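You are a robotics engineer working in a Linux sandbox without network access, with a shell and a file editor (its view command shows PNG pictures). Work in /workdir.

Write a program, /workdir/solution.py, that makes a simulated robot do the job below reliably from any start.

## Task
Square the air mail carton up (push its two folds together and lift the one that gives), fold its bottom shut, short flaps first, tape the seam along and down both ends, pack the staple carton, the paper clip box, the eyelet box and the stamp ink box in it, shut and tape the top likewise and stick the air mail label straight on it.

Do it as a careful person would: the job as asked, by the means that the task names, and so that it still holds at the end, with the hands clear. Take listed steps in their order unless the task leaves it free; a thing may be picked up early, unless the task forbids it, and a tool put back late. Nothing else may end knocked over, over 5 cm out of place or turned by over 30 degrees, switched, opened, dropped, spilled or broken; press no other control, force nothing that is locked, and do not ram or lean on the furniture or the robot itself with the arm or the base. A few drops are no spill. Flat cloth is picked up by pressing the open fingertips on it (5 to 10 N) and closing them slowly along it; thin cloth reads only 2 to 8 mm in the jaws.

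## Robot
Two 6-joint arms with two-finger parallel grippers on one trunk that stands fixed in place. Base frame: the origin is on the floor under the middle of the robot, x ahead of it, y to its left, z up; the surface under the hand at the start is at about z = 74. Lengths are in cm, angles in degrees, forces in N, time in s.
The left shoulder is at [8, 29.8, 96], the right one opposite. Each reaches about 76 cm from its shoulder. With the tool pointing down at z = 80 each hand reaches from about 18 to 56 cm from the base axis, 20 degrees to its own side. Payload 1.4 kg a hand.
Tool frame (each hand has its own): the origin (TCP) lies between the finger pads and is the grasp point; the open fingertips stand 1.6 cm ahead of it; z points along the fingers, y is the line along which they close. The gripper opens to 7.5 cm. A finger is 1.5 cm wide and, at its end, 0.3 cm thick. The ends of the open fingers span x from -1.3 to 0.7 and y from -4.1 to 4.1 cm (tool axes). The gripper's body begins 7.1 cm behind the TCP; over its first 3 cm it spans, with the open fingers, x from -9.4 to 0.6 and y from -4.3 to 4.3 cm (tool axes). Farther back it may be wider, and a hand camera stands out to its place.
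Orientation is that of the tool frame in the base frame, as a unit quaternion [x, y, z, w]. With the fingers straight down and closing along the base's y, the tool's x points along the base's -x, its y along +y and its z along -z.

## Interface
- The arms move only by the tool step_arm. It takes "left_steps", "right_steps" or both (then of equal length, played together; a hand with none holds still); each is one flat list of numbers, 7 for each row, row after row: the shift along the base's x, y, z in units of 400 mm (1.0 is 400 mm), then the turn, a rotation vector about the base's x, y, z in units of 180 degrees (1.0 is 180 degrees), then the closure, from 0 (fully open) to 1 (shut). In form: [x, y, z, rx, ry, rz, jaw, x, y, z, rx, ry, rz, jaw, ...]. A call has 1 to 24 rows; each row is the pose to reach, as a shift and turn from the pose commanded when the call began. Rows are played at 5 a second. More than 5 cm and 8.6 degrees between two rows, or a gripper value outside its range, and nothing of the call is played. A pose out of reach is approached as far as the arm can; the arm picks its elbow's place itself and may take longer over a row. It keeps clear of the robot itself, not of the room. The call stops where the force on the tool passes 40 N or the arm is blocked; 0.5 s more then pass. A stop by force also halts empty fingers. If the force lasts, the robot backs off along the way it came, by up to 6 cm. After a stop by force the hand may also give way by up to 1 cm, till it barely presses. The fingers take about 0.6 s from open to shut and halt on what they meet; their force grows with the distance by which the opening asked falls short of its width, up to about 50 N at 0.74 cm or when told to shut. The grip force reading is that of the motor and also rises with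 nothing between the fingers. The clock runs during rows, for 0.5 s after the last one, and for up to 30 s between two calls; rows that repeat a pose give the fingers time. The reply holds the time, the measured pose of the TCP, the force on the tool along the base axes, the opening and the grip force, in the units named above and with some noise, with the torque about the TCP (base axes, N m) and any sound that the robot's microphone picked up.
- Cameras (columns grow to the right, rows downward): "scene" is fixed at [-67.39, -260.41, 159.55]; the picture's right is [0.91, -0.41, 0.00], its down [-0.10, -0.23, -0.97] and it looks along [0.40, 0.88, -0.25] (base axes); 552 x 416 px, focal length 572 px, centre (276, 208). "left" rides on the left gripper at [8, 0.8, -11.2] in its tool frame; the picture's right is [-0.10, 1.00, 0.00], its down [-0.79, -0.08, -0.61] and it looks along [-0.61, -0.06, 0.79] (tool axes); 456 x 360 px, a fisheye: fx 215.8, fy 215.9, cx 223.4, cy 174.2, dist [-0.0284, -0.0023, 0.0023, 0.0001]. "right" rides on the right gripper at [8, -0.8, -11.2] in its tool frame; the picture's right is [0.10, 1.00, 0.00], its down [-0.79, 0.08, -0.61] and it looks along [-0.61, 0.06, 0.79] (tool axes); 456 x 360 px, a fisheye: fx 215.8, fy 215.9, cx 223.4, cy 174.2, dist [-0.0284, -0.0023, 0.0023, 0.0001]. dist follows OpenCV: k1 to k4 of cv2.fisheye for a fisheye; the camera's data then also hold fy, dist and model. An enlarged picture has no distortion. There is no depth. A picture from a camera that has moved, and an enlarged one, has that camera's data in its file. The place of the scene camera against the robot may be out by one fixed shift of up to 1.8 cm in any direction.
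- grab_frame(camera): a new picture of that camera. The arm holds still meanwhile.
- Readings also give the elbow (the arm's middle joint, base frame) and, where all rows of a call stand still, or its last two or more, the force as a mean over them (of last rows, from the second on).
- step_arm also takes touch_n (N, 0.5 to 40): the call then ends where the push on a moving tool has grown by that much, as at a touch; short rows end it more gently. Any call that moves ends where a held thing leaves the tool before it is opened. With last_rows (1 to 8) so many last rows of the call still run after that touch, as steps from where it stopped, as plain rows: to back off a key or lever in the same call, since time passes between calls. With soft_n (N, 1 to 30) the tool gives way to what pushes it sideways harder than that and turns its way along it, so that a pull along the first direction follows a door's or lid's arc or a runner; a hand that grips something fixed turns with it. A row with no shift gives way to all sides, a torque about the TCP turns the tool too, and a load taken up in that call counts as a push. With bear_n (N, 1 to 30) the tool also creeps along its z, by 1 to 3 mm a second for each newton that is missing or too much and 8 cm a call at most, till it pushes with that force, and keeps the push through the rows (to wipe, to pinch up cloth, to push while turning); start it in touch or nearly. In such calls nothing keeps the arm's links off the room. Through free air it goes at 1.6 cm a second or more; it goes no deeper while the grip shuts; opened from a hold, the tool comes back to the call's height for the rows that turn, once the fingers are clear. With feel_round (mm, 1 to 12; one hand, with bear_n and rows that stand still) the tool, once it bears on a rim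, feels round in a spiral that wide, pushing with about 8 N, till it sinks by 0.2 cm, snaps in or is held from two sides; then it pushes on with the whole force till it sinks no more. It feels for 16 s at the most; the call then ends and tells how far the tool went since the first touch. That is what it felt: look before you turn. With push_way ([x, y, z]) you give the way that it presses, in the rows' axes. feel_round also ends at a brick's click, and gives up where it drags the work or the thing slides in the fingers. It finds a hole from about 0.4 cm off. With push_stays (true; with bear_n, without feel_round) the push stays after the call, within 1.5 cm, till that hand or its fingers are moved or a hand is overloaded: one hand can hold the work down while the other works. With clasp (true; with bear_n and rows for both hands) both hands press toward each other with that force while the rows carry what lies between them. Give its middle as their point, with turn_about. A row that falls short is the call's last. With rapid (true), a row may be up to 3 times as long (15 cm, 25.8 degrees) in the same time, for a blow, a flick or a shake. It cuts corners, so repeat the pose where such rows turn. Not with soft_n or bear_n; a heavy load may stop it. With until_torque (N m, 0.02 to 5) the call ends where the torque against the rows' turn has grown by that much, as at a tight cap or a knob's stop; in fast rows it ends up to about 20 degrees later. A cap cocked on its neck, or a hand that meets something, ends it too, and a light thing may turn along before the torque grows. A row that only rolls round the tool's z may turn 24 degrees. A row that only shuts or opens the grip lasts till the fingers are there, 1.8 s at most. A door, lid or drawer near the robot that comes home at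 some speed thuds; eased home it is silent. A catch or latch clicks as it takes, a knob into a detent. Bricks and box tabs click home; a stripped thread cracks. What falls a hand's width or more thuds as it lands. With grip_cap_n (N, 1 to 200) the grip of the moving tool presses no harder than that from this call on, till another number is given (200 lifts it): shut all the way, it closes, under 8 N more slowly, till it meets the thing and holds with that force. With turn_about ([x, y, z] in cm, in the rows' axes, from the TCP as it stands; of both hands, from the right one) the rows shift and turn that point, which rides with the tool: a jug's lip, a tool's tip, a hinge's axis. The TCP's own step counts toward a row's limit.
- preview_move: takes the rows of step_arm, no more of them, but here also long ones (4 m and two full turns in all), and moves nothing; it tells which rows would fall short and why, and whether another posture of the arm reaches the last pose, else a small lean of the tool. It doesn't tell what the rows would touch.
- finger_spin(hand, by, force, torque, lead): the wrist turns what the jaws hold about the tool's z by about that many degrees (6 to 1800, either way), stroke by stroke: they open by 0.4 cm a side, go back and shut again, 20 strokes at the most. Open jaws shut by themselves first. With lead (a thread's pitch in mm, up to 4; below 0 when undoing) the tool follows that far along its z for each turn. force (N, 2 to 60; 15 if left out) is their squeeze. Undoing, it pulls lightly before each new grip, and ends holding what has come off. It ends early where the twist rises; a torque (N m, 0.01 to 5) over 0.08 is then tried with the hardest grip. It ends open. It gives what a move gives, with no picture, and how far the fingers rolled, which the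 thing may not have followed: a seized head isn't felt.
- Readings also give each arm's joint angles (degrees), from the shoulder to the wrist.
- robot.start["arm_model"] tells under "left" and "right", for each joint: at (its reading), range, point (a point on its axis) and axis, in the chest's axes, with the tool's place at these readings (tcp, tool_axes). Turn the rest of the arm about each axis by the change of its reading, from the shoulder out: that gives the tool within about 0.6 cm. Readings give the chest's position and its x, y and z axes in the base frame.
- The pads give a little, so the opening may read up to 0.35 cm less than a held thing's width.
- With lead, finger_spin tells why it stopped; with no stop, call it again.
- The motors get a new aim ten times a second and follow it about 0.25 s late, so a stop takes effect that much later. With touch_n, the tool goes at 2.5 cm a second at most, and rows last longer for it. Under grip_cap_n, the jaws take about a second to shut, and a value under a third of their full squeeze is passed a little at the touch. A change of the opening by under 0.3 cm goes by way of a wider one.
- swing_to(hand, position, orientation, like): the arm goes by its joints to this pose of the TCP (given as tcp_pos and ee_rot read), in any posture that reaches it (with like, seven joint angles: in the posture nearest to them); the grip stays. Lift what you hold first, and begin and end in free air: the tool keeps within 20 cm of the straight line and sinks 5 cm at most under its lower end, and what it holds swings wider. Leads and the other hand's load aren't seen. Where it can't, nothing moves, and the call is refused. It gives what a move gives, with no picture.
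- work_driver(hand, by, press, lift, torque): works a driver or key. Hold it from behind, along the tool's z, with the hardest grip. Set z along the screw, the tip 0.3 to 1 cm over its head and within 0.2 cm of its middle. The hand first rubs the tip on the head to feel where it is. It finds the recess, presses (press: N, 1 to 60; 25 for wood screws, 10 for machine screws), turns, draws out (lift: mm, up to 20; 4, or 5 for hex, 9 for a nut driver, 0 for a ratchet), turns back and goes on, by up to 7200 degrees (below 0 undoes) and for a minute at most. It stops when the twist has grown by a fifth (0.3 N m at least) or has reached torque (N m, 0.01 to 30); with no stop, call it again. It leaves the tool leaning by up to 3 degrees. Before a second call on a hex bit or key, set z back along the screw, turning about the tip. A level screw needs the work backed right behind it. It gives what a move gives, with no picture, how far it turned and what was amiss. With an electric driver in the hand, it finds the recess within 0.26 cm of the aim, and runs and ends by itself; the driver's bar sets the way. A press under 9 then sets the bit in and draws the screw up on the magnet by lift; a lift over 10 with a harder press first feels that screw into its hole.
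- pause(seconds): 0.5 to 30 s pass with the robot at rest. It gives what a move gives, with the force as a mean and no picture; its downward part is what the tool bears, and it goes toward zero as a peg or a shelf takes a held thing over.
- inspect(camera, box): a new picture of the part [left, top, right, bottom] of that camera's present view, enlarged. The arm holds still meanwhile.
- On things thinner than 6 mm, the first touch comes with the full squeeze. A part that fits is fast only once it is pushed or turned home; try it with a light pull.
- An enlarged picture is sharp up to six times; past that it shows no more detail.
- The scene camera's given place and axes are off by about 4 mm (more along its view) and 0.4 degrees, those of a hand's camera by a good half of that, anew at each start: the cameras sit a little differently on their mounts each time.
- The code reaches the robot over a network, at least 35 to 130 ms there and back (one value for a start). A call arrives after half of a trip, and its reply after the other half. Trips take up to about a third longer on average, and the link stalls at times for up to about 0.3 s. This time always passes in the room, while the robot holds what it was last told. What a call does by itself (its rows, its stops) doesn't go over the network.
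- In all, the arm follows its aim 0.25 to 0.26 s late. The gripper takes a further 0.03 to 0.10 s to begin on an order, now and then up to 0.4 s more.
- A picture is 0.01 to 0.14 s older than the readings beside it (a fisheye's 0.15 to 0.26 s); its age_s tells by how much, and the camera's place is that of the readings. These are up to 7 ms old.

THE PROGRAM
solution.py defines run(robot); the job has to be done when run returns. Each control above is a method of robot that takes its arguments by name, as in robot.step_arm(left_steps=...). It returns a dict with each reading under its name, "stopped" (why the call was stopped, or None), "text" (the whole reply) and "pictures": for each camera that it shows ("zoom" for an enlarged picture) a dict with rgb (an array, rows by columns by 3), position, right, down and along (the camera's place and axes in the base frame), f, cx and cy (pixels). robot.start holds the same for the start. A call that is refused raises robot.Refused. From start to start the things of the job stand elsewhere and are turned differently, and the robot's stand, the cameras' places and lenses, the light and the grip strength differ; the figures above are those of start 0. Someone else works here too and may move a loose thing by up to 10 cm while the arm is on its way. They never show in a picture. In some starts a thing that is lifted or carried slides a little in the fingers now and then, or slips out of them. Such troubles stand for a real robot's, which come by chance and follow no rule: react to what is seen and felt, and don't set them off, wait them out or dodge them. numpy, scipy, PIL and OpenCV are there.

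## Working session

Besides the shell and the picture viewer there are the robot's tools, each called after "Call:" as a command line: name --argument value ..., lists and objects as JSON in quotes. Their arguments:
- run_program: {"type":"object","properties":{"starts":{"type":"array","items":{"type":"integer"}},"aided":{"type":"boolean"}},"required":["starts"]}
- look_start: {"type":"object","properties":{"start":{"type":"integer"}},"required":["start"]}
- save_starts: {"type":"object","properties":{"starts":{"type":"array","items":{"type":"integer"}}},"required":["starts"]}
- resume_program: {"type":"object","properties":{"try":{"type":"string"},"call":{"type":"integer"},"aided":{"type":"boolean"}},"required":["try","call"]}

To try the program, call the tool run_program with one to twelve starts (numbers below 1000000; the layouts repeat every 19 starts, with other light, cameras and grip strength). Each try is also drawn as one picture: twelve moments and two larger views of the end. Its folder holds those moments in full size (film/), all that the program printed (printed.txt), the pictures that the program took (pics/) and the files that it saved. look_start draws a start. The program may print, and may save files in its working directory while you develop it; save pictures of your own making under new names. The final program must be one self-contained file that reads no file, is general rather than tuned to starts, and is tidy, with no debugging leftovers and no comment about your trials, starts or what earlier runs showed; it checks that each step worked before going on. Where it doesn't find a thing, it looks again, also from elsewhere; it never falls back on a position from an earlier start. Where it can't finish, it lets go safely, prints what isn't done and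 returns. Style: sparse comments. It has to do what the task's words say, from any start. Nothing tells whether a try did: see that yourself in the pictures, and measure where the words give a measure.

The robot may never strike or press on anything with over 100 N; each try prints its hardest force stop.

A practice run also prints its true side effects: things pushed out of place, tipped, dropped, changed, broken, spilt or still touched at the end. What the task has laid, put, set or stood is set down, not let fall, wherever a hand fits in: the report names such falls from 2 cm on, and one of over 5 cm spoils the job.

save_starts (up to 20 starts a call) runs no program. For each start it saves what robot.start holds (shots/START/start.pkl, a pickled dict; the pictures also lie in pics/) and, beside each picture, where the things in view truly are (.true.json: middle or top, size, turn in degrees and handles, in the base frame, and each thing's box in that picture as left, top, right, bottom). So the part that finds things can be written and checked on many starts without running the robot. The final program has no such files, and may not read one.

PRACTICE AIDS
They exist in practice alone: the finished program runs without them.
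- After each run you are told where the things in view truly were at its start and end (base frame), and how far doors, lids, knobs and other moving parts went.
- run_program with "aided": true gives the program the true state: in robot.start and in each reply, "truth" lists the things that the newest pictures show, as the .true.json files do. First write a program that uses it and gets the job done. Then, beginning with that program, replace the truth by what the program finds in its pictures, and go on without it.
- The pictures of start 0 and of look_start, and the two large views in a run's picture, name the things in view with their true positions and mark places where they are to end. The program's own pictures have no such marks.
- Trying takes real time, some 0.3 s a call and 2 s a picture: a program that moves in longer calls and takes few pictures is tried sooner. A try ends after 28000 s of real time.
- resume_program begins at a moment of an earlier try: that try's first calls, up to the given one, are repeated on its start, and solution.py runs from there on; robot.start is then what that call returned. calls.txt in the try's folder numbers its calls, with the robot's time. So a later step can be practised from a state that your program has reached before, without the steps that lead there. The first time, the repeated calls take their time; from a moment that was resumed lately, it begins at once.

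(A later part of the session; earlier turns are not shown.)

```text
truly, at the start (base frame, cm): staple carton middle [24.4, 31.7, 75.5], turned 136.0 degrees; air mail carton inside top [34.6, 13.9, 81.3], turned -129.0 degrees; paper clip box middle [43.9, 41.5, 75.2], turned 27.0 degrees; eyelet box middle [41.8, 29.4, 75.4], turned -91.0 degrees; stamp ink box middle [54.7, 22.1, 75.7], turned 177.0 degrees; air mail label middle [56.9, -44.9, 81.5], turned -74.0 degrees; air mail carton back wall middle [29.2, 0.2, 75.1], turned to 178.0 degrees (shut 90.0, open 0.0); air mail carton right wall middle [26.9, -2.5, 74.4], turned to 2.0 degrees (shut 90.0, open 0.0); air mail carton back bottom flap middle [22.5, 5.7, 75.1], turned to 0.0 degrees (shut 90.0, open 0.0); air mail carton back top flap middle [35.8, -5.3, 75.1], turned to 0.0 degrees (shut 90.0, open 0.0); air mail carton right top flap middle [33.3, -7.7, 74.4], turned to -0.0 degrees (shut 90.0, open 0.0); air mail carton left bottom flap middle [33.9, 19.0, 74.8], turned to 0.0 degrees (shut 90.0, open 0.0); air mail carton front bottom flap middle [31.4, 16.5, 74.2], turned to 0.0 degrees (shut 90.0, open 0.0); air mail carton front top flap middle [44.7, 5.5, 74.2], turned to 0.0 degrees (shut 90.0, open 0.0); air mail carton left wall middle [40.3, 13.7, 74.8], turned to 2.0 degrees (shut 90.0, open 0.0); air mail carton left top flap middle [46.6, 8.5, 74.8], turned to 0.0 degrees (shut 90.0, open 0.0)
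truly, at the end (base frame, cm): air mail carton middle [49.8, 0.5, 79.2], turned -102.0 degrees; air mail label middle [45.3, 0.3, 84.5], turned -13.0 degrees; blue tape gun middle [34.7, -40.2, 76.9], turned -1.0 degrees; air mail carton left top flap middle [44.4, 8.7, 83.8], turned to 92.1 degrees (shut 90.0, open 0.0); air mail carton left wall middle [45.1, 12.2, 79.2], turned to 87.3 degrees (shut 90.0, open 0.0); air mail carton right wall middle [40.5, -8.7, 79.2], turned to 87.3 degrees (shut 90.0, open 0.0); air mail carton right top flap middle [41.1, -5.2, 83.9], turned to 90.9 degrees (shut 90.0, open 0.0); air mail carton back top flap middle [39.2, 2.2, 84.3], turned to 90.0 degrees (shut 90.0, open 0.0); label feeder middle [59.4, -44.2, 77.7], turned -74.0 degrees; air mail carton back wall middle [35.7, 3.0, 79.2], turned to 92.7 degrees (shut 90.0, open 0.0); air mail carton front top flap middle [46.4, 1.3, 84.3], turned to 90.3 degrees (shut 90.0, open 0.0); air mail carton back bottom flap middle [39.2, 2.2, 74.2], turned to 90.0 degrees (shut 90.0, open 0.0)
truly, parts that move: air mail carton back wall turns from 90 (shut) to 0 (open) degrees: 178 at the start, 45 to 178 on the way, 92.7 at the end; air mail carton right wall turns from 90 (shut) to 0 (open) degrees: 2 at the start, 2 to 135 on the way, 87.3 at the end; air mail carton back bottom flap turns from 90 (shut) to 0 (open) degrees: 0 at the start, 0 to 90.4 on the way, 90 at the end; air mail carton back top flap turns from 90 (shut) to 0 (open) degrees: 0 at the start, -11 to 90.4 on the way, 90 at the end; air mail carton right top flap turns from 90 (shut) to 0 (open) degrees: -0 at the start, -2.5 to 150.9 on the way, 90.9 at the end; air mail carton left bottom flap turns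 from 90 (shut) to 0 (open) degrees: 0 at the start, 0 to 150.1 on the way, 89.7 at the end; air mail carton front bottom flap turns from 90 (shut) to 0 (open) degrees: 0 at the start, 0 to 90.4 on the way, 90 at the end; air mail carton front top flap turns from 90 (shut) to 0 (open) degrees: 0 at the start, -13 to 90.4 on the way, 90.3 at the end
The carton is packed, taped and labelled.

start 242: the program ran to its end; ended at 887 s after 458 calls; force stops 0; side effects: none; picture: runs/072_start242/film.png
truly, at the start (base frame, cm): air mail carton middle [40.5, 12.9, 74.2], turned 9.0 degrees; staple carton middle [40.3, 33.8, 75.5], turned 138.0 degrees; air mail carton inside top [41.2, 8.5, 81.3], turned 9.0 degrees; paper clip box middle [47.9, 49.9, 75.2], turned -19.0 degrees; eyelet box middle [57.3, 40.4, 75.4], turned 151.0 degrees; stamp ink box middle [68.6, 34.4, 75.7], turned -130.0 degrees; air mail label middle [69.7, -32.7, 81.5], turned -111.0 degrees; air mail carton left top flap middle [35.7, 20.5, 74.8], turned to 0.0 degrees (shut 90.0, open 0.0); air mail carton front top flap middle [39.1, 21.5, 74.2], turned to 0.0 degrees (shut 90.0, open 0.0); air mail carton left bottom flap middle [38.3, 4.2, 74.8], turned to 0.0 degrees (shut 90.0, open 0.0); air mail carton back top flap middle [52.9, 23.6, 75.1], turned to 0.0 degrees (shut 90.0, open 0.0); air mail carton front bottom flap middle [41.8, 4.4, 74.2], turned to 0.0 degrees (shut 90.0, open 0.0); air mail carton left wall middle [37.0, 12.4, 74.8], turned to 2.0 degrees (shut 90.0, open 0.0); air mail carton back wall middle [54.3, 15.1, 75.1], turned to 178.0 degrees (shut 90.0, open 0.0); blue tape gun middle [47.0, -25.4, 76.9], turned 3.0 degrees; air mail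 carton back bottom flap middle [55.6, 6.6, 75.1], turned to 0.0 degrees (shut 90.0, open 0.0)
truly, at the end (base frame, cm): air mail carton middle [49.5, 1.5, 79.2], turned -93.0 degrees; air mail label middle [44.8, 0.6, 84.5], turned -5.0 degrees; blue tape gun middle [47.4, -25.5, 76.9], turned 3.0 degrees; air mail carton left wall middle [42.9, 12.3, 79.2], turned to 87.3 degrees (shut 90.0, open 0.0); air mail carton left top flap middle [42.8, 8.7, 83.8], turned to 92.4 degrees (shut 90.0, open 0.0); air mail carton right wall middle [41.7, -9.1, 79.2], turned to 87.3 degrees (shut 90.0, open 0.0); air mail carton right top flap middle [41.8, -5.5, 83.9], turned to 90.8 degrees (shut 90.0, open 0.0); air mail carton back top flap middle [38.7, 1.5, 84.3], turned to 90.0 degrees (shut 90.0, open 0.0); air mail carton back wall middle [35.1, 1.7, 79.2], turned to 92.7 degrees (shut 90.0, open 0.0); air mail carton front top flap middle [45.9, 1.7, 84.3], turned to 90.3 degrees (shut 90.0, open 0.0)
truly, parts that move: air mail carton left top flap turns from 90 (shut) to 0 (open) degrees: 0 at the start, 0 to 153.4 on the way, 92.4 at the end; air mail carton front top flap turns from 90 (shut) to 0 (open) degrees: 0 at the start, -9.9 to 90.4 on the way, 90.3 at the end; air mail carton left bottom flap turns from 90 (shut) to 0 (open) degrees: 0 at the start, 0 to 153.2 on the way, 89.7 at the end; air mail carton back top flap turns from 90 (shut) to 0 (open) degrees: 0 at the start, -10.8 to 90.4 on the way, 90 at the end; air mail carton front bottom flap turns from 90 (shut) to 0 (open) degrees: 0 at the start, 0 to 90.4 on the way, 90 at the end; air mail carton left wall turns from 90 (shut) to 0 (open) degrees: 2 at the start, 2 to 135 on the way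, 87.3 at the end; air mail carton back wall turns from 90 (shut) to 0 (open) degrees: 178 at the start, 45 to 178 on the way, 92.7 at the end; air mail carton back bottom flap turns from 90 (shut) to 0 (open) degrees: 0 at the start, 0 to 90.4 on the way, 90 at the end
The carton is packed, taped and labelled.

start 243: the program ran to its end; ended at 886 s after 482 calls; force stops 0; side effects: none; picture: runs/072_start243/film.png
truly, at the start (base frame, cm): air mail carton middle [36.2, 4.0, 74.2], turned -61.0 degrees; staple carton middle [55.2, 34.6, 75.5], turned 37.0 degrees; air mail carton inside top [32.3, 1.8, 81.3], turned -61.0 degrees; paper clip box middle [24.0, 30.7, 75.2], turned 117.0 degrees; eyelet box middle [34.9, 25.6, 75.4], turned -20.0 degrees; stamp ink box middle [41.9, 40.2, 75.7], turned 157.0 degrees; air mail label middle [41.8, -48.8, 81.5], turned -113.0 degrees; air mail carton back bottom flap middle [35.5, -12.4, 75.1], turned to 0.0 degrees (shut 90.0, open 0.0); air mail carton right bottom flap middle [37.5, -15.3, 74.4], turned to -0.0 degrees (shut 90.0, open 0.0); air mail carton back wall middle [43.0, -8.2, 75.1], turned to 178.0 degrees (shut 90.0, open 0.0); air mail carton front bottom flap middle [28.7, -0.2, 74.2], turned to 0.0 degrees (shut 90.0, open 0.0); air mail carton left bottom flap middle [27.3, 3.1, 74.8], turned to 0.0 degrees (shut 90.0, open 0.0); air mail carton left wall middle [34.5, 7.1, 74.8], turned to 2.0 degrees (shut 90.0, open 0.0); air mail carton back top flap middle [50.6, -4.0, 75.1], turned to 0.0 degrees (shut 90.0, open 0.0); air mail carton left top flap middle [41.7, 11.1, 74.8], turned to 0.0 degrees (shut 90.0, open 0.0); air mail carton front top flap middle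 [43.7, 8.2, 74.2], turned to 0.0 degrees (shut 90.0, open 0.0)
truly, at the end (base frame, cm): air mail carton middle [49.9, -1.2, 79.2], turned -113.0 degrees; air mail label middle [45.6, 0.2, 84.5], turned -22.0 degrees; label feeder middle [44.2, -49.9, 77.7], turned -113.0 degrees; blue tape gun middle [46.1, -29.2, 76.9], turned 0.0 degrees; air mail carton right wall middle [39.1, -8.6, 79.2], turned to 87.2 degrees (shut 90.0, open 0.0); air mail carton left top flap middle [46.1, 7.8, 83.8], turned to 92.2 degrees (shut 90.0, open 0.0); air mail carton right top flap middle [40.3, -5.2, 83.9], turned to 90.6 degrees (shut 90.0, open 0.0); air mail carton left wall middle [47.3, 11.1, 79.2], turned to 87.2 degrees (shut 90.0, open 0.0); air mail carton back top flap middle [39.7, 2.4, 84.3], turned to 89.9 degrees (shut 90.0, open 0.0); air mail carton back wall middle [36.5, 3.8, 79.2], turned to 92.8 degrees (shut 90.0, open 0.0); air mail carton front top flap middle [46.7, 0.2, 84.3], turned to 90.3 degrees (shut 90.0, open 0.0)
truly, parts that move: air mail carton back bottom flap turns from 90 (shut) to 0 (open) degrees: 0 at the start, 0 to 90.4 on the way, 90 at the end; air mail carton right bottom flap turns from 90 (shut) to 0 (open) degrees: -0 at the start, -0 to 149 on the way, 89.7 at the end; air mail carton back wall turns from 90 (shut) to 0 (open) degrees: 178 at the start, 45 to 178 on the way, 92.8 at the end; air mail carton front bottom flap turns from 90 (shut) to 0 (open) degrees: 0 at the start, 0 to 90.4 on the way, 90 at the end; air mail carton left bottom flap turns from 90 (shut) to 0 (open) degrees: 0 at the start, 0 to 151 on the way, 89.7 at the end; air mail carton left wall turns from 90 (shut) to 0 (open) degrees: 2 at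 the start, 2 to 135 on the way, 87.2 at the end; air mail carton back top flap turns from 90 (shut) to 0 (open) degrees: 0 at the start, -9 to 90.4 on the way, 89.9 at the end; air mail carton left top flap turns from 90 (shut) to 0 (open) degrees: 0 at the start, -1.4 to 153.1 on the way, 92.2 at the end
The carton is packed, taped and labelled.

start 244: the program ran to its end; ended at 922 s after 510 calls; force stops 0; side effects: none; picture: runs/072_start244/film.png
truly, at the start (base frame, cm): air mail carton middle [38.9, 4.5, 74.2], turned -80.0 degrees; staple carton middle [62.9, 28.4, 75.5], turned 180.0 degrees; air mail carton inside top [34.5, 3.7, 81.3], turned -80.0 degrees; paper clip box middle [49.2, 22.0, 75.2], turned 11.0 degrees; eyelet box middle [55.6, 40.8, 75.4], turned -86.0 degrees; stamp ink box middle [67.7, 17.1, 75.7], turned 90.0 degrees; air mail label middle [68.0, -34.3, 81.5], turned -63.0 degrees; air mail carton back bottom flap middle [33.0, -10.8, 75.1], turned to 0.0 degrees (shut 90.0, open 0.0); air mail carton right bottom flap middle [34.0, -14.2, 74.4], turned to -0.0 degrees (shut 90.0, open 0.0); air mail carton back wall middle [41.5, -9.3, 75.1], turned to 178.0 degrees (shut 90.0, open 0.0); air mail carton right wall middle [42.1, -12.7, 74.4], turned to 2.0 degrees (shut 90.0, open 0.0); air mail carton front bottom flap middle [30.4, 2.9, 74.2], turned to 0.0 degrees (shut 90.0, open 0.0); air mail carton left bottom flap middle [30.2, 6.5, 74.8], turned to 0.0 degrees (shut 90.0, open 0.0); air mail carton back top flap middle [50.0, -7.7, 75.1], turned to 0.0 degrees (shut 90.0, open 0.0); air mail carton left wall middle [38.3, 8.0, 74.8], turned to 2.0 degrees (shut 90.0, open 0.0); blue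 tape gun middle [43.6, -27.6, 76.9], turned 5.0 degrees
truly, at the end (base frame, cm): air mail carton middle [50.2, 0.7, 79.2], turned -102.0 degrees; air mail label middle [46.7, 1.1, 84.5], turned -13.0 degrees; blue tape gun middle [43.7, -27.1, 76.9], turned 6.0 degrees; air mail carton left top flap middle [44.8, 8.9, 83.9], turned to 90.8 degrees (shut 90.0, open 0.0); air mail carton left wall middle [45.4, 12.4, 79.2], turned to 87.2 degrees (shut 90.0, open 0.0); air mail carton right wall middle [40.8, -8.5, 79.2], turned to 87.2 degrees (shut 90.0, open 0.0); air mail carton right top flap middle [41.5, -4.9, 83.9], turned to 89.9 degrees (shut 90.0, open 0.0); air mail carton back top flap middle [39.6, 2.4, 84.3], turned to 89.9 degrees (shut 90.0, open 0.0); air mail carton back wall middle [36.1, 3.2, 79.2], turned to 92.8 degrees (shut 90.0, open 0.0); air mail carton front top flap middle [46.7, 1.5, 84.3], turned to 90.3 degrees (shut 90.0, open 0.0)
truly, parts that move: air mail carton back bottom flap turns from 90 (shut) to 0 (open) degrees: 0 at the start, 0 to 90.4 on the way, 90 at the end; air mail carton right bottom flap turns from 90 (shut) to 0 (open) degrees: -0 at the start, -0 to 149.7 on the way, 89.7 at the end; air mail carton back wall turns from 90 (shut) to 0 (open) degrees: 178 at the start, 45 to 178 on the way, 92.8 at the end; air mail carton right wall turns from 90 (shut) to 0 (open) degrees: 2 at the start, 2 to 135 on the way, 87.2 at the end; air mail carton front bottom flap turns from 90 (shut) to 0 (open) degrees: 0 at the start, 0 to 90.4 on the way, 90 at the end; air mail carton left bottom flap turns from 90 (shut) to 0 (open) degrees: 0 at the start, 0 to 151.8 on the way, 89.7 at the end; air mail carton back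 top flap turns from 90 (shut) to 0 (open) degrees: 0 at the start, -11.8 to 90.4 on the way, 89.9 at the end; air mail carton left wall turns from 90 (shut) to 0 (open) degrees: 2 at the start, 2 to 135 on the way, 87.2 at the end
The carton is packed, taped and labelled.

start 245: the program ran to its end; ended at 905 s after 492 calls; force stops 0; side effects: none; picture: runs/072_start245/film.png
truly, at the start (base frame, cm): staple carton middle [30.2, 15.8, 75.5], turned 84.0 degrees; air mail carton inside top [48.5, -4.1, 81.3], turned 158.0 degrees; paper clip box middle [55.6, 34.3, 75.2], turned -170.0 degrees; eyelet box middle [42.1, 14.7, 75.4], turned -106.0 degrees; stamp ink box middle [38.2, 28.8, 75.7], turned -50.0 degrees; air mail label middle [52.9, -48.7, 81.5], turned -59.0 degrees; air mail carton back bottom flap middle [37.1, 5.0, 75.1], turned to 0.0 degrees (shut 90.0, open 0.0); air mail carton back wall middle [33.9, -3.0, 75.1], turned to 178.0 degrees (shut 90.0, open 0.0); blue tape gun middle [38.9, -30.4, 76.9], turned 4.0 degrees; air mail carton front bottom flap middle [50.1, -0.3, 74.2], turned to 0.0 degrees (shut 90.0, open 0.0); air mail carton left bottom flap middle [53.2, -2.0, 74.8], turned to 0.0 degrees (shut 90.0, open 0.0); label feeder middle [55.1, -47.4, 77.7], turned -59.0 degrees; air mail carton right top flap middle [27.5, -9.2, 74.4], turned to -0.0 degrees (shut 90.0, open 0.0); air mail carton back top flap middle [30.6, -10.9, 75.1], turned to 0.0 degrees (shut 90.0, open 0.0); air mail carton left wall middle [50.1, -9.6, 74.8], turned to 2.0 degrees (shut 90.0, open 0.0); air mail carton front top flap middle [43.5, -16.3, 74.2], turned to 0.0 degrees (shut 90.0, open 0.0)
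truly, at the end (base frame, cm): air mail label middle [45.0, 0.6, 84.5], turned -11.0 degrees; blue tape gun middle [38.8, -30.5, 76.9], turned 3.0 degrees; air mail carton left top flap middle [44.5, 9.0, 83.8], turned to 92.3 degrees (shut 90.0, open 0.0); air mail carton left wall middle [45.1, 12.5, 79.2], turned to 87.3 degrees (shut 90.0, open 0.0); air mail carton right wall middle [40.5, -8.4, 79.2], turned to 87.3 degrees (shut 90.0, open 0.0); label feeder middle [55.1, -47.4, 77.7], turned -59.0 degrees; air mail carton right top flap middle [41.1, -4.8, 83.8], turned to 91.8 degrees (shut 90.0, open 0.0); air mail carton back top flap middle [39.2, 2.5, 84.3], turned to 90.0 degrees (shut 90.0, open 0.0); air mail carton back wall middle [35.7, 3.3, 79.2], turned to 92.7 degrees (shut 90.0, open 0.0); air mail carton front top flap middle [46.4, 1.6, 84.3], turned to 90.3 degrees (shut 90.0, open 0.0)
truly, parts that move: air mail carton back bottom flap turns from 90 (shut) to 0 (open) degrees: 0 at the start, 0 to 90.4 on the way, 90 at the end; air mail carton back wall turns from 90 (shut) to 0 (open) degrees: 178 at the start, 45 to 178 on the way, 92.7 at the end; air mail carton front bottom flap turns from 90 (shut) to 0 (open) degrees: 0 at the start, 0 to 90.4 on the way, 90 at the end; air mail carton left bottom flap turns from 90 (shut) to 0 (open) degrees: 0 at the start, 0 to 153.5 on the way, 89.7 at the end; air mail carton right top flap turns from 90 (shut) to 0 (open) degrees: -0 at the start, -1.9 to 152.3 on the way, 91.8 at the end; air mail carton back top flap turns from 90 (shut) to 0 (open) degrees: 0 at the start, -9.6 to 90.4 on the way, 90 at the end; air mail carton left wall turns from 90 (shut) to 0 (open) degrees: 2 at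 the start, 2 to 135 on the way, 87.3 at the end; air mail carton front top flap turns from 90 (shut) to 0 (open) degrees: 0 at the start, -7.4 to 90.4 on the way, 90.3 at the end
The carton is packed, taped and labelled.

start 246: the program ran to its end; ended at 923 s after 484 calls; force stops 0; side effects: none; picture: runs/072_start246/film.png
truly, at the start (base frame, cm): staple carton middle [43.1, 22.0, 75.5], turned 89.0 degrees; air mail carton inside top [31.5, 2.6, 81.3], turned -68.0 degrees; paper clip box middle [59.3, 27.5, 75.2], turned 130.0 degrees; eyelet box middle [54.3, 8.4, 75.4], turned 60.0 degrees; stamp ink box middle [58.7, 41.1, 75.7], turned -176.0 degrees; air mail label middle [49.0, -52.1, 81.5], turned -125.0 degrees; air mail carton back bottom flap middle [32.8, -11.9, 75.1], turned to 0.0 degrees (shut 90.0, open 0.0); air mail carton right bottom flap middle [34.5, -15.0, 74.4], turned to -0.0 degrees (shut 90.0, open 0.0); air mail carton back wall middle [40.8, -8.7, 75.1], turned to 178.0 degrees (shut 90.0, open 0.0); air mail carton right wall middle [42.2, -12.0, 74.4], turned to 2.0 degrees (shut 90.0, open 0.0); air mail carton front bottom flap middle [27.6, 1.1, 74.2], turned to 0.0 degrees (shut 90.0, open 0.0); air mail carton left bottom flap middle [26.7, 4.5, 74.8], turned to 0.0 degrees (shut 90.0, open 0.0); air mail carton back top flap middle [48.8, -5.5, 75.1], turned to 0.0 degrees (shut 90.0, open 0.0); air mail carton right top flap middle [49.8, -8.9, 74.4], turned to -0.0 degrees (shut 90.0, open 0.0); air mail carton left wall middle [34.3, 7.5, 74.8], turned to 2.0 degrees (shut 90.0, open 0.0); air mail carton left top flap middle [41.9, 10.6, 74.8], turned to 0.0 degrees (shut 90.0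, open 0.0)
truly, at the end (base frame, cm): air mail carton middle [49.7, -0.9, 79.2], turned -113.0 degrees; air mail label middle [45.3, 0.3, 84.5], turned -22.0 degrees; blue tape gun middle [48.7, -38.0, 76.9], turned -5.0 degrees; air mail carton left top flap middle [45.9, 8.1, 83.8], turned to 91.2 degrees (shut 90.0, open 0.0); air mail carton right wall middle [38.9, -8.3, 79.2], turned to 87.3 degrees (shut 90.0, open 0.0); label feeder middle [51.1, -53.6, 77.7], turned -125.0 degrees; air mail carton left wall middle [47.1, 11.5, 79.2], turned to 87.3 degrees (shut 90.0, open 0.0); air mail carton right top flap middle [40.1, -4.9, 83.9], turned to 90.0 degrees (shut 90.0, open 0.0); air mail carton back top flap middle [39.5, 2.7, 84.3], turned to 89.9 degrees (shut 90.0, open 0.0); air mail carton back wall middle [36.2, 4.1, 79.2], turned to 92.7 degrees (shut 90.0, open 0.0); air mail carton front top flap middle [46.4, 0.5, 84.3], turned to 90.3 degrees (shut 90.0, open 0.0)
truly, parts that move: air mail carton back bottom flap turns from 90 (shut) to 0 (open) degrees: 0 at the start, 0 to 90.4 on the way, 90 at the end; air mail carton right bottom flap turns from 90 (shut) to 0 (open) degrees: -0 at the start, -0 to 150.7 on the way, 89.7 at the end; air mail carton back wall turns from 90 (shut) to 0 (open) degrees: 178 at the start, 45 to 178 on the way, 92.7 at the end; air mail carton right wall turns from 90 (shut) to 0 (open) degrees: 2 at the start, 2 to 135 on the way, 87.3 at the end; air mail carton front bottom flap turns from 90 (shut) to 0 (open) degrees: 0 at the start, 0 to 90.4 on the way, 90 at the end; air mail carton left bottom flap turns from 90 (shut) to 0 (open) degrees: 0 at the start, 0 to 153.4 on the way, 89.7 at the end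; air mail carton back top flap turns from 90 (shut) to 0 (open) degrees: 0 at the start, -11.1 to 90.4 on the way, 89.9 at the end; air mail carton right top flap turns from 90 (shut) to 0 (open) degrees: -0 at the start, -2.8 to 149 on the way, 90 at the end
The carton is packed, taped and labelled.
```

```bash
cd /workdir; cat dev/ends.py; python3 dev/ends.py 072; python3 dev/slips.py 072; cat dev/slips.py; cat dev/pc.py; ls runs/072_start225/film | head -20
```

```text
"""ends.py RUN: the last film frame of each try, cropped"""
import sys,cv2,numpy as np,glob
ims=[]
for d in sorted(glob.glob('/workdir/runs/'+sys.argv[1]+'_*')):
    im=cv2.imread(sorted(glob.glob(d+'/film/*.png'))[-1])[60:400,110:590].copy()
    cv2.putText(im,d.split('start')[-1],(4,18),0,.6,(0,255,255),2); ims.append(im)
ims+=[ims[0]*0]*(-len(ims)%4)
cv2.imwrite('/workdir/pics/ends.png',np.vstack([np.hstack(ims[i:i+4]) for i in range(0,len(ims),4)]))
072_start225 pick-ups 11
   call 173 (297 s): S2.0 S5.7 S5.4 P1.6
   call 378 (692 s): S2.0 S4.4 S4.3 P1.5
072_start236 pick-ups 9
   call 131 (241 s): S2.0 S5.7 S5.4 P1.6
   call 331 (643 s): S2.0 S4.5 S4.2 P1.6
072_start237 pick-ups 12
   call 185 (303 s): S2.0 S5.6 S5.4 P1.6
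   call 381 (685 s): S2.0 S4.4 S4.1 P1.6
072_start238 pick-ups 11
   call 160 (276 s): S2.0 S5.6 S5.4 P1.5
   call 356 (658 s): S2.1 S4.6 S4.1 P1.6
072_start239 pick-ups 12
   call 48 (76 s): S1.5 S1.1 P1.3 S5.6 S0.8 S1.2 S2.9 P1.3 S1.0 P1.3 S1.0
   call 395 (721 s): S2.0 S4.6 S4.3 P1.5
072_start240 pick-ups 11
   call 163 (276 s): S2.0 S5.4 S5.2 P1.6
   call 361 (657 s): S2.0 S4.4 S4.2 P1.6
072_start241 pick-ups 9
   call 145 (260 s): S2.0 S5.7 S5.4 P1.6
   call 356 (658 s): S2.1 S4.4 S4.3 P1.6
072_start242 pick-ups 7
072_start243 pick-ups 11
   call 159 (271 s): S1.9 S5.5 S5.2 P1.5
   call 368 (671 s): S1.9 S4.6 S4.2 P1.6
072_start244 pick-ups 12
   call 174 (290 s): S2.0 S5.6 S5.4 P1.5
   call 260 (457 s): S2.2 P1.3 S0.8 S1.1 S0.8 S2.9 P1.3 S0.9 P1.3 S0.9
   call 395 (704 s): S2.0 S4.4 S4.1 P1.6
072_start245 pick-ups 11
   call 175 (289 s): S2.0 S5.7 S5.4 P1.5
   call 376 (681 s): S1.9 S4.4 S4.2 P1.5
072_start246 pick-ups 12
   call 173 (306 s): S2.0 S5.8 S5.4 P1.6
   call 370 (700 s): S2.0 S4.4 S4.5 P1.6
"""slips.py RUNPREFIX..: calls after each pick-up (S step, P pause, g picture)"""
import sys,glob
for pre in sys.argv[1:]:
  for d in sorted(glob.glob('/workdir/runs/%s_*'%pre)):
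    L=[l.split() for l in open(d+'/calls.txt')]; t=[0]+[float(l[1]) for l in L]; k=[l[3][0].upper() if l[3][0]!='g' else 'g' for l in L]
    dur=[b-a for a,b in zip(t,t[1:])]
    out=[]; n=0
    for i in range(3,len(L)-1):
        if k[i]=='P' and dur[i]<1.16 and ''.join(k[i-3:i])=='SSS' and k[i+1]=='S':
            n+=1
            j=i+1
            while j<len(L) and k[j]!='g': j+=1
            seq=' '.join('%s%.1f'%(k[m],dur[m]) for m in range(i+1,j))
            if 'P' in ''.join(k[i+1:min(j,i+5)]): out.append('   call %d (%.0f s): %s'%(i+1,t[i+1],seq))
    print(d.split('/')[-1],'pick-ups',n); print('\n'.join(out)) if out else 0
"""pc.py cols scale RUN:first:last ...: a run's pictures between two calls"""
import sys,cv2,numpy as np,glob
cols,k=int(sys.argv[1]),float(sys.argv[2]); ims=[]
for a in sys.argv[3:]:
    run,lo,hi=a.split(':'); d=glob.glob('/workdir/runs/'+run)[0]
    g=[int(l.split()[0]) for l in open(d+'/calls.txt') if 'grab' in l]
    fs=sorted(glob.glob(d+'/pics/*.png'))[3:]
    for c,f in zip(g,fs):
        if int(lo)<=c<=int(hi):
            im=cv2.resize(cv2.imread(f),None,fx=k,fy=k,interpolation=cv2.INTER_AREA); cv2.putText(im,'%s c%d %s'%(d[-3:],c,f.split('_')[-1][0]),(2,12),0,.45,(0,255,255),1); ims.append(im)
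    ims+=[ims[0]*0]*(-len(ims)%cols)
cv2.imwrite('/workdir/pics/m.png',np.vstack([np.hstack(ims[i:i+cols]) for i in range(0,len(ims),cols)]))
00_0s.png
01_47s.png
02_72s.png
03_105s.png
04_150s.png
05_215s.png
06_273s.png
07_385s.png
08_541s.png
09_709s.png
10_790s.png
11_917s.png
```

View /workdir/pics/ends.png

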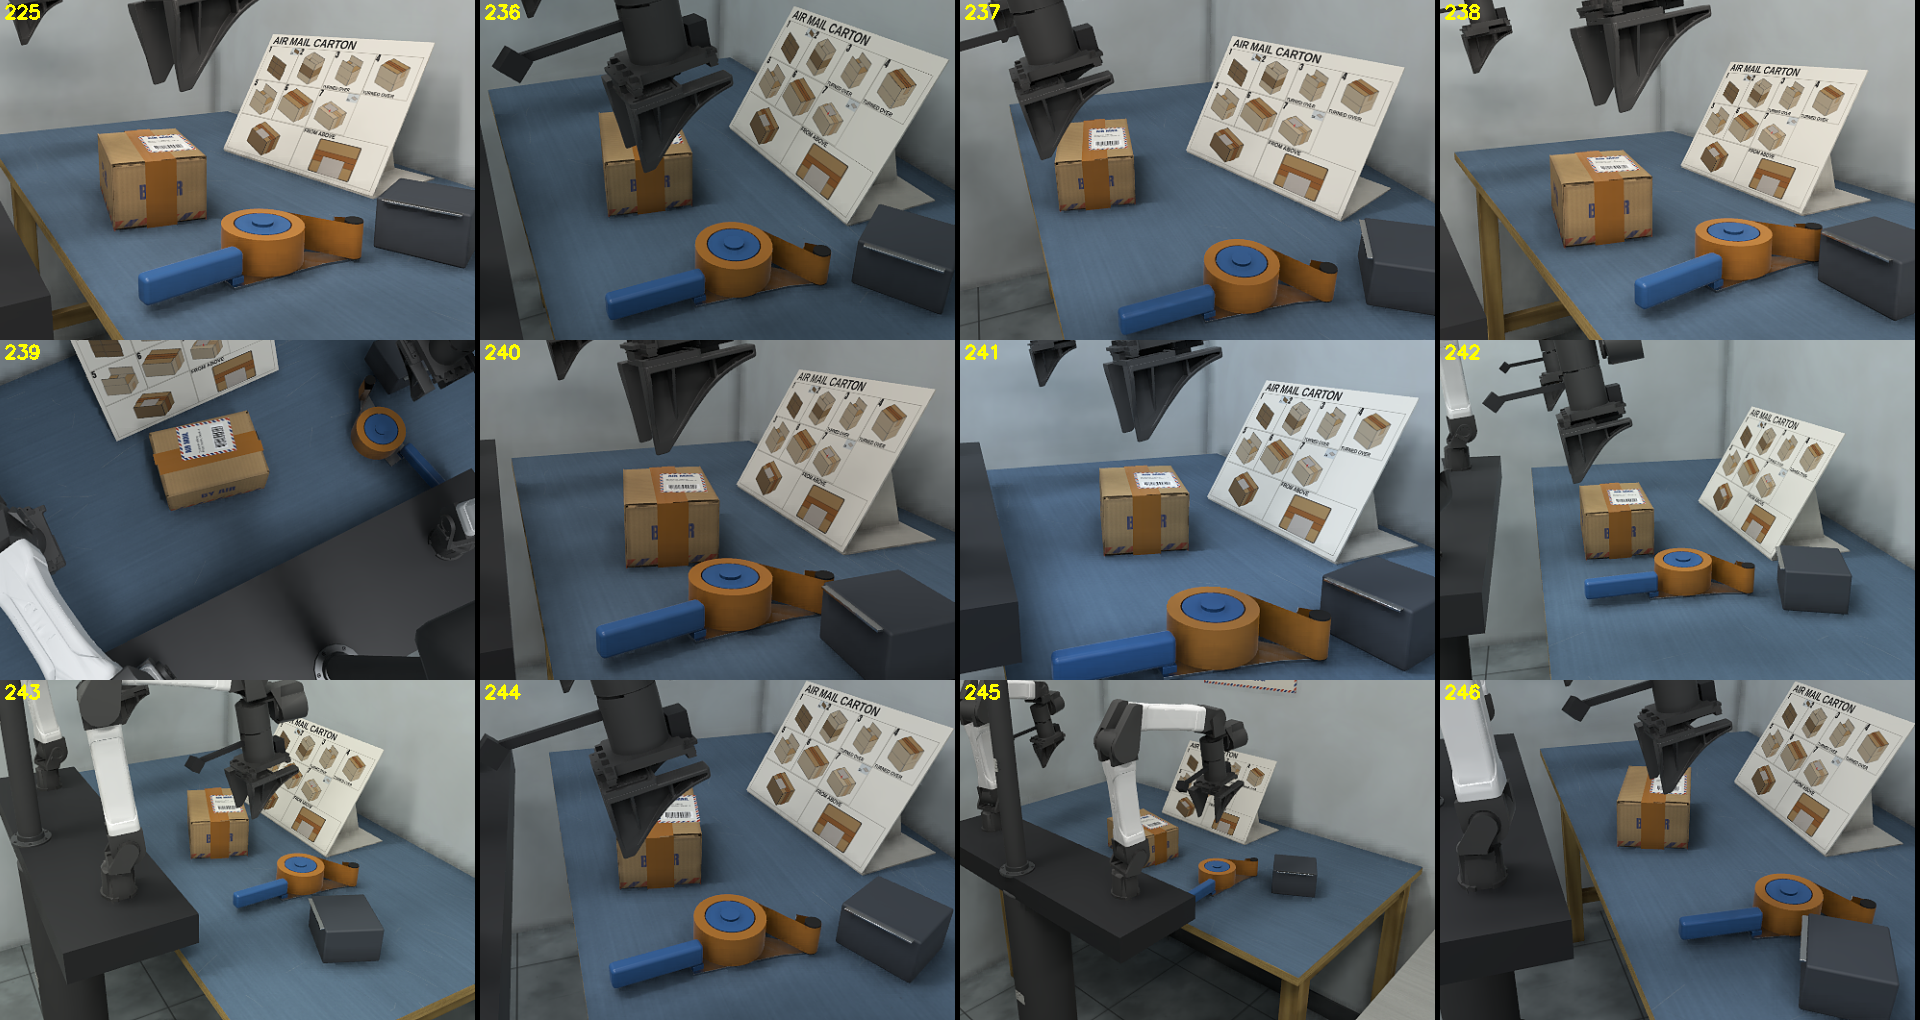

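```bash
cd /workdir; python3 dev/pc.py 5 0.8 072_start239:40:72 072_start244:254:280; sed -n 40,66p runs/072_start239/calls.txt | cut -c1-120; sed -n 254,276p runs/072_start244/calls.txt | cut -c1-120
```

```text
40 65.0 s step_arm
41 65.1 s grab_frame
42 67.4 s step_arm
43 70.3 s step_arm
44 70.4 s grab_frame
45 71.6 s step_arm
46 73.2 s step_arm
47 75.5 s step_arm
48 76.5 s pause
49 78.0 s step_arm
50 79.1 s step_arm
51 80.4 s pause
52 86.0 s step_arm
53 86.8 s step_arm
54 88.0 s step_arm
55 90.9 s step_arm
56 92.2 s pause
57 93.2 s step_arm
58 94.5 s pause
59 95.5 s step_arm
60 95.6 s grab_frame
61 95.7 s grab_frame
62 99.2 s step_arm
63 99.3 s grab_frame
64 100.3 s step_arm
65 102.0 s step_arm
66 104.2 s step_arm
254 448.7 s step_arm
255 451.6 s step_arm
256 451.6 s grab_frame
257 452.6 s step_arm
258 454.2 s step_arm
259 456.4 s step_arm
260 457.4 s pause
261 459.6 s step_arm
262 460.9 s pause
263 461.7 s step_arm
264 462.8 s step_arm
265 463.6 s step_arm
266 466.5 s step_arm
267 467.8 s pause
268 468.7 s step_arm
269 470.0 s pause
270 470.9 s step_arm
271 471.0 s grab_frame
272 471.1 s grab_frame
273 472.6 s step_arm
274 475.4 s step_arm
275 475.5 s grab_frame
276 476.6 s step_arm
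```

View /workdir/pics/m.png

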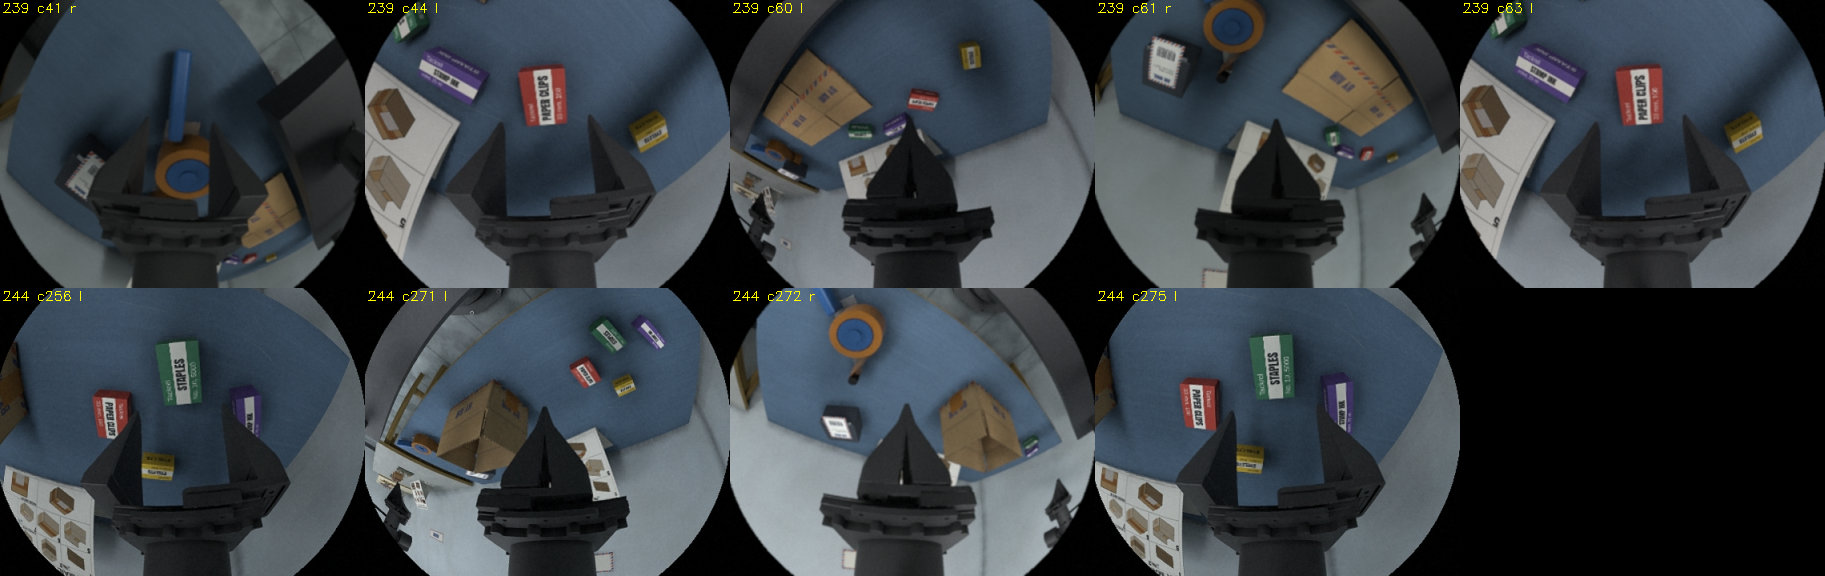

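Call:
run_program --starts '[247,248,249,250,251,252,253,254,255,256,257,258]'

```text
start 247: the program ran to its end; ended at 913 s after 467 calls; force stops 0; side effects: none; picture: runs/073_start247/film.png
truly, at the start (base frame, cm): air mail carton middle [40.4, 1.4, 74.2], turned -58.0 degrees; staple carton middle [49.0, 23.6, 75.5], turned -156.0 degrees; air mail carton inside top [36.6, -1.0, 81.3], turned -58.0 degrees; paper clip box middle [36.1, 44.4, 75.2], turned -136.0 degrees; eyelet box middle [49.4, 41.7, 75.4], turned 97.0 degrees; stamp ink box middle [58.1, 33.5, 75.7], turned -85.0 degrees; air mail label middle [56.2, -54.6, 81.5], turned -69.0 degrees; air mail carton front bottom flap middle [33.1, -3.2, 74.2], turned to 0.0 degrees (shut 90.0, open 0.0); air mail carton back bottom flap middle [40.5, -15.0, 75.1], turned to 0.0 degrees (shut 90.0, open 0.0); air mail carton left bottom flap middle [31.6, 0.0, 74.8], turned to 0.0 degrees (shut 90.0, open 0.0); air mail carton right bottom flap middle [42.7, -17.8, 74.4], turned to -0.0 degrees (shut 90.0, open 0.0); air mail carton back wall middle [47.8, -10.5, 75.1], turned to 178.0 degrees (shut 90.0, open 0.0); air mail carton left wall middle [38.6, 4.4, 74.8], turned to 2.0 degrees (shut 90.0, open 0.0); air mail carton right wall middle [49.7, -13.5, 74.4], turned to 2.0 degrees (shut 90.0, open 0.0); air mail carton front top flap middle [47.8, 5.9, 74.2], turned to 0.0 degrees (shut 90.0, open 0.0); air mail carton back top flap middle [55.1, -5.9, 75.1], turned to 0.0 degrees (shut 90.0, open 0.0)
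truly, at the end (base frame, cm): air mail carton middle [50.1, 0.5, 79.2], turned -102.0 degrees; air mail label middle [45.7, 0.0, 84.5], turned -12.0 degrees; blue tape gun middle [50.4, -36.3, 76.9], turned 0.0 degrees; air mail carton left top flap middle [44.7, 8.7, 83.7], turned to 93.1 degrees (shut 90.0, open 0.0); air mail carton left wall middle [45.3, 12.2, 79.2], turned to 87.3 degrees (shut 90.0, open 0.0); air mail carton right wall middle [40.7, -8.7, 79.2], turned to 87.3 degrees (shut 90.0, open 0.0); air mail carton right top flap middle [41.4, -5.2, 83.9], turned to 90.1 degrees (shut 90.0, open 0.0); air mail carton back top flap middle [39.4, 2.2, 84.3], turned to 90.0 degrees (shut 90.0, open 0.0); air mail carton back wall middle [36.0, 3.0, 79.2], turned to 92.7 degrees (shut 90.0, open 0.0); label feeder middle [58.6, -53.7, 77.7], turned -69.0 degrees; air mail carton front top flap middle [46.6, 1.3, 84.3], turned to 90.3 degrees (shut 90.0, open 0.0)
truly, parts that move: air mail carton front bottom flap turns from 90 (shut) to 0 (open) degrees: 0 at the start, 0 to 90.4 on the way, 90 at the end; air mail carton back bottom flap turns from 90 (shut) to 0 (open) degrees: 0 at the start, 0 to 90.4 on the way, 90 at the end; air mail carton left bottom flap turns from 90 (shut) to 0 (open) degrees: 0 at the start, 0 to 151.2 on the way, 89.7 at the end; air mail carton right bottom flap turns from 90 (shut) to 0 (open) degrees: -0 at the start, -0 to 151 on the way, 89.7 at the end; air mail carton back wall turns from 90 (shut) to 0 (open) degrees: 178 at the start, 45 to 178 on the way, 92.7 at the end; air mail carton left wall turns from 90 (shut) to 0 (open) degrees: 2 at the start, 2 to 135 on the way, 87.3 at the end; air mail carton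 right wall turns from 90 (shut) to 0 (open) degrees: 2 at the start, 2 to 135 on the way, 87.3 at the end; air mail carton front top flap turns from 90 (shut) to 0 (open) degrees: 0 at the start, -7.7 to 90.4 on the way, 90.3 at the end
The carton is packed, taped and labelled.

start 248: the program ran to its end; ended at 908 s after 474 calls; force stops 0; side effects: none; picture: runs/073_start248/film.png
truly, at the start (base frame, cm): air mail carton middle [25.1, 15.2, 74.2], turned -92.0 degrees; staple carton middle [22.6, 43.0, 75.5], turned -120.0 degrees; air mail carton inside top [20.6, 15.3, 81.3], turned -92.0 degrees; paper clip box middle [33.1, 40.1, 75.2], turned 62.0 degrees; eyelet box middle [50.4, 22.4, 75.4], turned -125.0 degrees; stamp ink box middle [46.8, 35.6, 75.7], turned -136.0 degrees; air mail label middle [43.5, -40.0, 81.5], turned -90.0 degrees; air mail carton back wall middle [24.7, 1.2, 75.1], turned to 178.0 degrees (shut 90.0, open 0.0); air mail carton back top flap middle [33.3, 0.9, 75.1], turned to 0.0 degrees (shut 90.0, open 0.0); air mail carton right wall middle [24.6, -2.3, 74.4], turned to 2.0 degrees (shut 90.0, open 0.0); air mail carton right top flap middle [32.8, -2.6, 74.4], turned to -0.0 degrees (shut 90.0, open 0.0); air mail carton back bottom flap middle [16.0, 1.4, 75.1], turned to 0.0 degrees (shut 90.0, open 0.0); air mail carton front top flap middle [33.7, 14.9, 74.2], turned to 0.0 degrees (shut 90.0, open 0.0); air mail carton left wall middle [25.2, 18.7, 74.8], turned to 2.0 degrees (shut 90.0, open 0.0); air mail carton left top flap middle [33.4, 18.4, 74.8], turned to 0.0 degrees (shut 90.0, open 0.0); air mail carton front bottom flap middle [16.5, 15.4, 74.2], turned to 0.0 degrees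 (shut 90.0, open 0.0)
truly, at the end (base frame, cm): air mail carton middle [50.1, 0.5, 79.2], turned -103.0 degrees; air mail label middle [45.6, 0.6, 84.5], turned -13.0 degrees; blue tape gun middle [29.7, -26.6, 76.9], turned 10.0 degrees; label feeder middle [46.1, -40.0, 77.7], turned -90.0 degrees; air mail carton left top flap middle [44.8, 8.7, 83.9], turned to 90.8 degrees (shut 90.0, open 0.0); air mail carton left wall middle [45.4, 12.2, 79.2], turned to 87.2 degrees (shut 90.0, open 0.0); air mail carton right wall middle [40.7, -8.7, 79.2], turned to 87.2 degrees (shut 90.0, open 0.0); air mail carton right top flap middle [41.4, -5.2, 83.9], turned to 90.6 degrees (shut 90.0, open 0.0); air mail carton back top flap middle [39.5, 2.2, 84.3], turned to 89.9 degrees (shut 90.0, open 0.0); air mail carton back wall middle [36.0, 3.0, 79.2], turned to 92.8 degrees (shut 90.0, open 0.0); air mail carton front top flap middle [46.7, 1.3, 84.3], turned to 90.3 degrees (shut 90.0, open 0.0)
truly, parts that move: air mail carton back wall turns from 90 (shut) to 0 (open) degrees: 178 at the start, 45 to 178 on the way, 92.8 at the end; air mail carton back top flap turns from 90 (shut) to 0 (open) degrees: 0 at the start, -10.4 to 90.4 on the way, 89.9 at the end; air mail carton right wall turns from 90 (shut) to 0 (open) degrees: 2 at the start, 2 to 135 on the way, 87.2 at the end; air mail carton right top flap turns from 90 (shut) to 0 (open) degrees: -0 at the start, -2.9 to 150.3 on the way, 90.6 at the end; air mail carton back bottom flap turns from 90 (shut) to 0 (open) degrees: 0 at the start, 0 to 90.4 on the way, 90 at the end; air mail carton front top flap turns from 90 (shut) to 0 (open) degrees: 0 at the start, -8.2 to 90.4 on the way, 90.3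 at the end; air mail carton left wall turns from 90 (shut) to 0 (open) degrees: 2 at the start, 2 to 135 on the way, 87.2 at the end; air mail carton left top flap turns from 90 (shut) to 0 (open) degrees: 0 at the start, 0 to 150.9 on the way, 90.8 at the end
The carton is packed, taped and labelled.

start 249: the program ran to its end; ended at 886 s after 477 calls; force stops 0; side effects: none; picture: runs/073_start249/film.png
truly, at the start (base frame, cm): air mail carton middle [46.5, 9.7, 74.2], turned -44.0 degrees; staple carton middle [38.7, 27.3, 75.5], turned 158.0 degrees; air mail carton inside top [43.3, 6.5, 81.3], turned -44.0 degrees; paper clip box middle [44.6, 41.4, 75.2], turned 88.0 degrees; eyelet box middle [53.0, 29.4, 75.4], turned -172.0 degrees; stamp ink box middle [67.6, 33.5, 75.7], turned 0.0 degrees; air mail label middle [49.5, -43.1, 81.5], turned -82.0 degrees; air mail carton left bottom flap middle [38.2, 6.2, 74.8], turned to 0.0 degrees (shut 90.0, open 0.0); air mail carton front bottom flap middle [40.4, 3.5, 74.2], turned to 0.0 degrees (shut 90.0, open 0.0); air mail carton left wall middle [43.9, 12.1, 74.8], turned to 2.0 degrees (shut 90.0, open 0.0); air mail carton left top flap middle [49.7, 18.0, 74.8], turned to 0.0 degrees (shut 90.0, open 0.0); air mail carton back bottom flap middle [50.4, -6.3, 75.1], turned to 0.0 degrees (shut 90.0, open 0.0); air mail carton front top flap middle [52.5, 15.8, 74.2], turned to 0.0 degrees (shut 90.0, open 0.0); air mail carton right bottom flap middle [53.2, -8.5, 74.4], turned to -0.0 degrees (shut 90.0, open 0.0); air mail carton back wall middle [56.4, -0.1, 75.1], turned to 178.0 degrees (shut 90.0, open 0.0); blue tape gun middle [53.4, -24.6, 76.9], turned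 11.0 degrees
truly, at the end (base frame, cm): air mail carton middle [50.1, 0.5, 79.2], turned -102.0 degrees; air mail label middle [45.6, 0.7, 84.5], turned -13.0 degrees; label feeder middle [52.0, -42.8, 77.7], turned -82.0 degrees; air mail carton left top flap middle [44.6, 8.7, 83.8], turned to 92.7 degrees (shut 90.0, open 0.0); air mail carton left wall middle [45.2, 12.2, 79.2], turned to 87.2 degrees (shut 90.0, open 0.0); air mail carton right wall middle [40.7, -8.7, 79.2], turned to 87.2 degrees (shut 90.0, open 0.0); air mail carton right top flap middle [41.3, -5.2, 83.8], turned to 91.3 degrees (shut 90.0, open 0.0); blue tape gun middle [53.4, -24.3, 76.9], turned 11.0 degrees; air mail carton back top flap middle [39.4, 2.2, 84.3], turned to 89.9 degrees (shut 90.0, open 0.0); air mail carton back wall middle [35.9, 3.0, 79.2], turned to 92.8 degrees (shut 90.0, open 0.0); air mail carton front top flap middle [46.6, 1.3, 84.3], turned to 90.3 degrees (shut 90.0, open 0.0)
truly, parts that move: air mail carton left bottom flap turns from 90 (shut) to 0 (open) degrees: 0 at the start, 0 to 151.2 on the way, 89.7 at the end; air mail carton front bottom flap turns from 90 (shut) to 0 (open) degrees: 0 at the start, 0 to 90.4 on the way, 90 at the end; air mail carton left wall turns from 90 (shut) to 0 (open) degrees: 2 at the start, 2 to 135 on the way, 87.2 at the end; air mail carton left top flap turns from 90 (shut) to 0 (open) degrees: 0 at the start, -0.5 to 155.4 on the way, 92.7 at the end; air mail carton back bottom flap turns from 90 (shut) to 0 (open) degrees: 0 at the start, 0 to 90.4 on the way, 90 at the end; air mail carton front top flap turns from 90 (shut) to 0 (open) degrees: 0 at the start, -9.3 to 90.4 on the way, 90.3 at the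 end; air mail carton right bottom flap turns from 90 (shut) to 0 (open) degrees: -0 at the start, -0 to 151.2 on the way, 89.7 at the end; air mail carton back wall turns from 90 (shut) to 0 (open) degrees: 178 at the start, 45 to 178 on the way, 92.8 at the end
The carton is packed, taped and labelled.

start 250: the program ran to its end; ended at 909 s after 493 calls; force stops 0; side effects: none; picture: runs/073_start250/film.png
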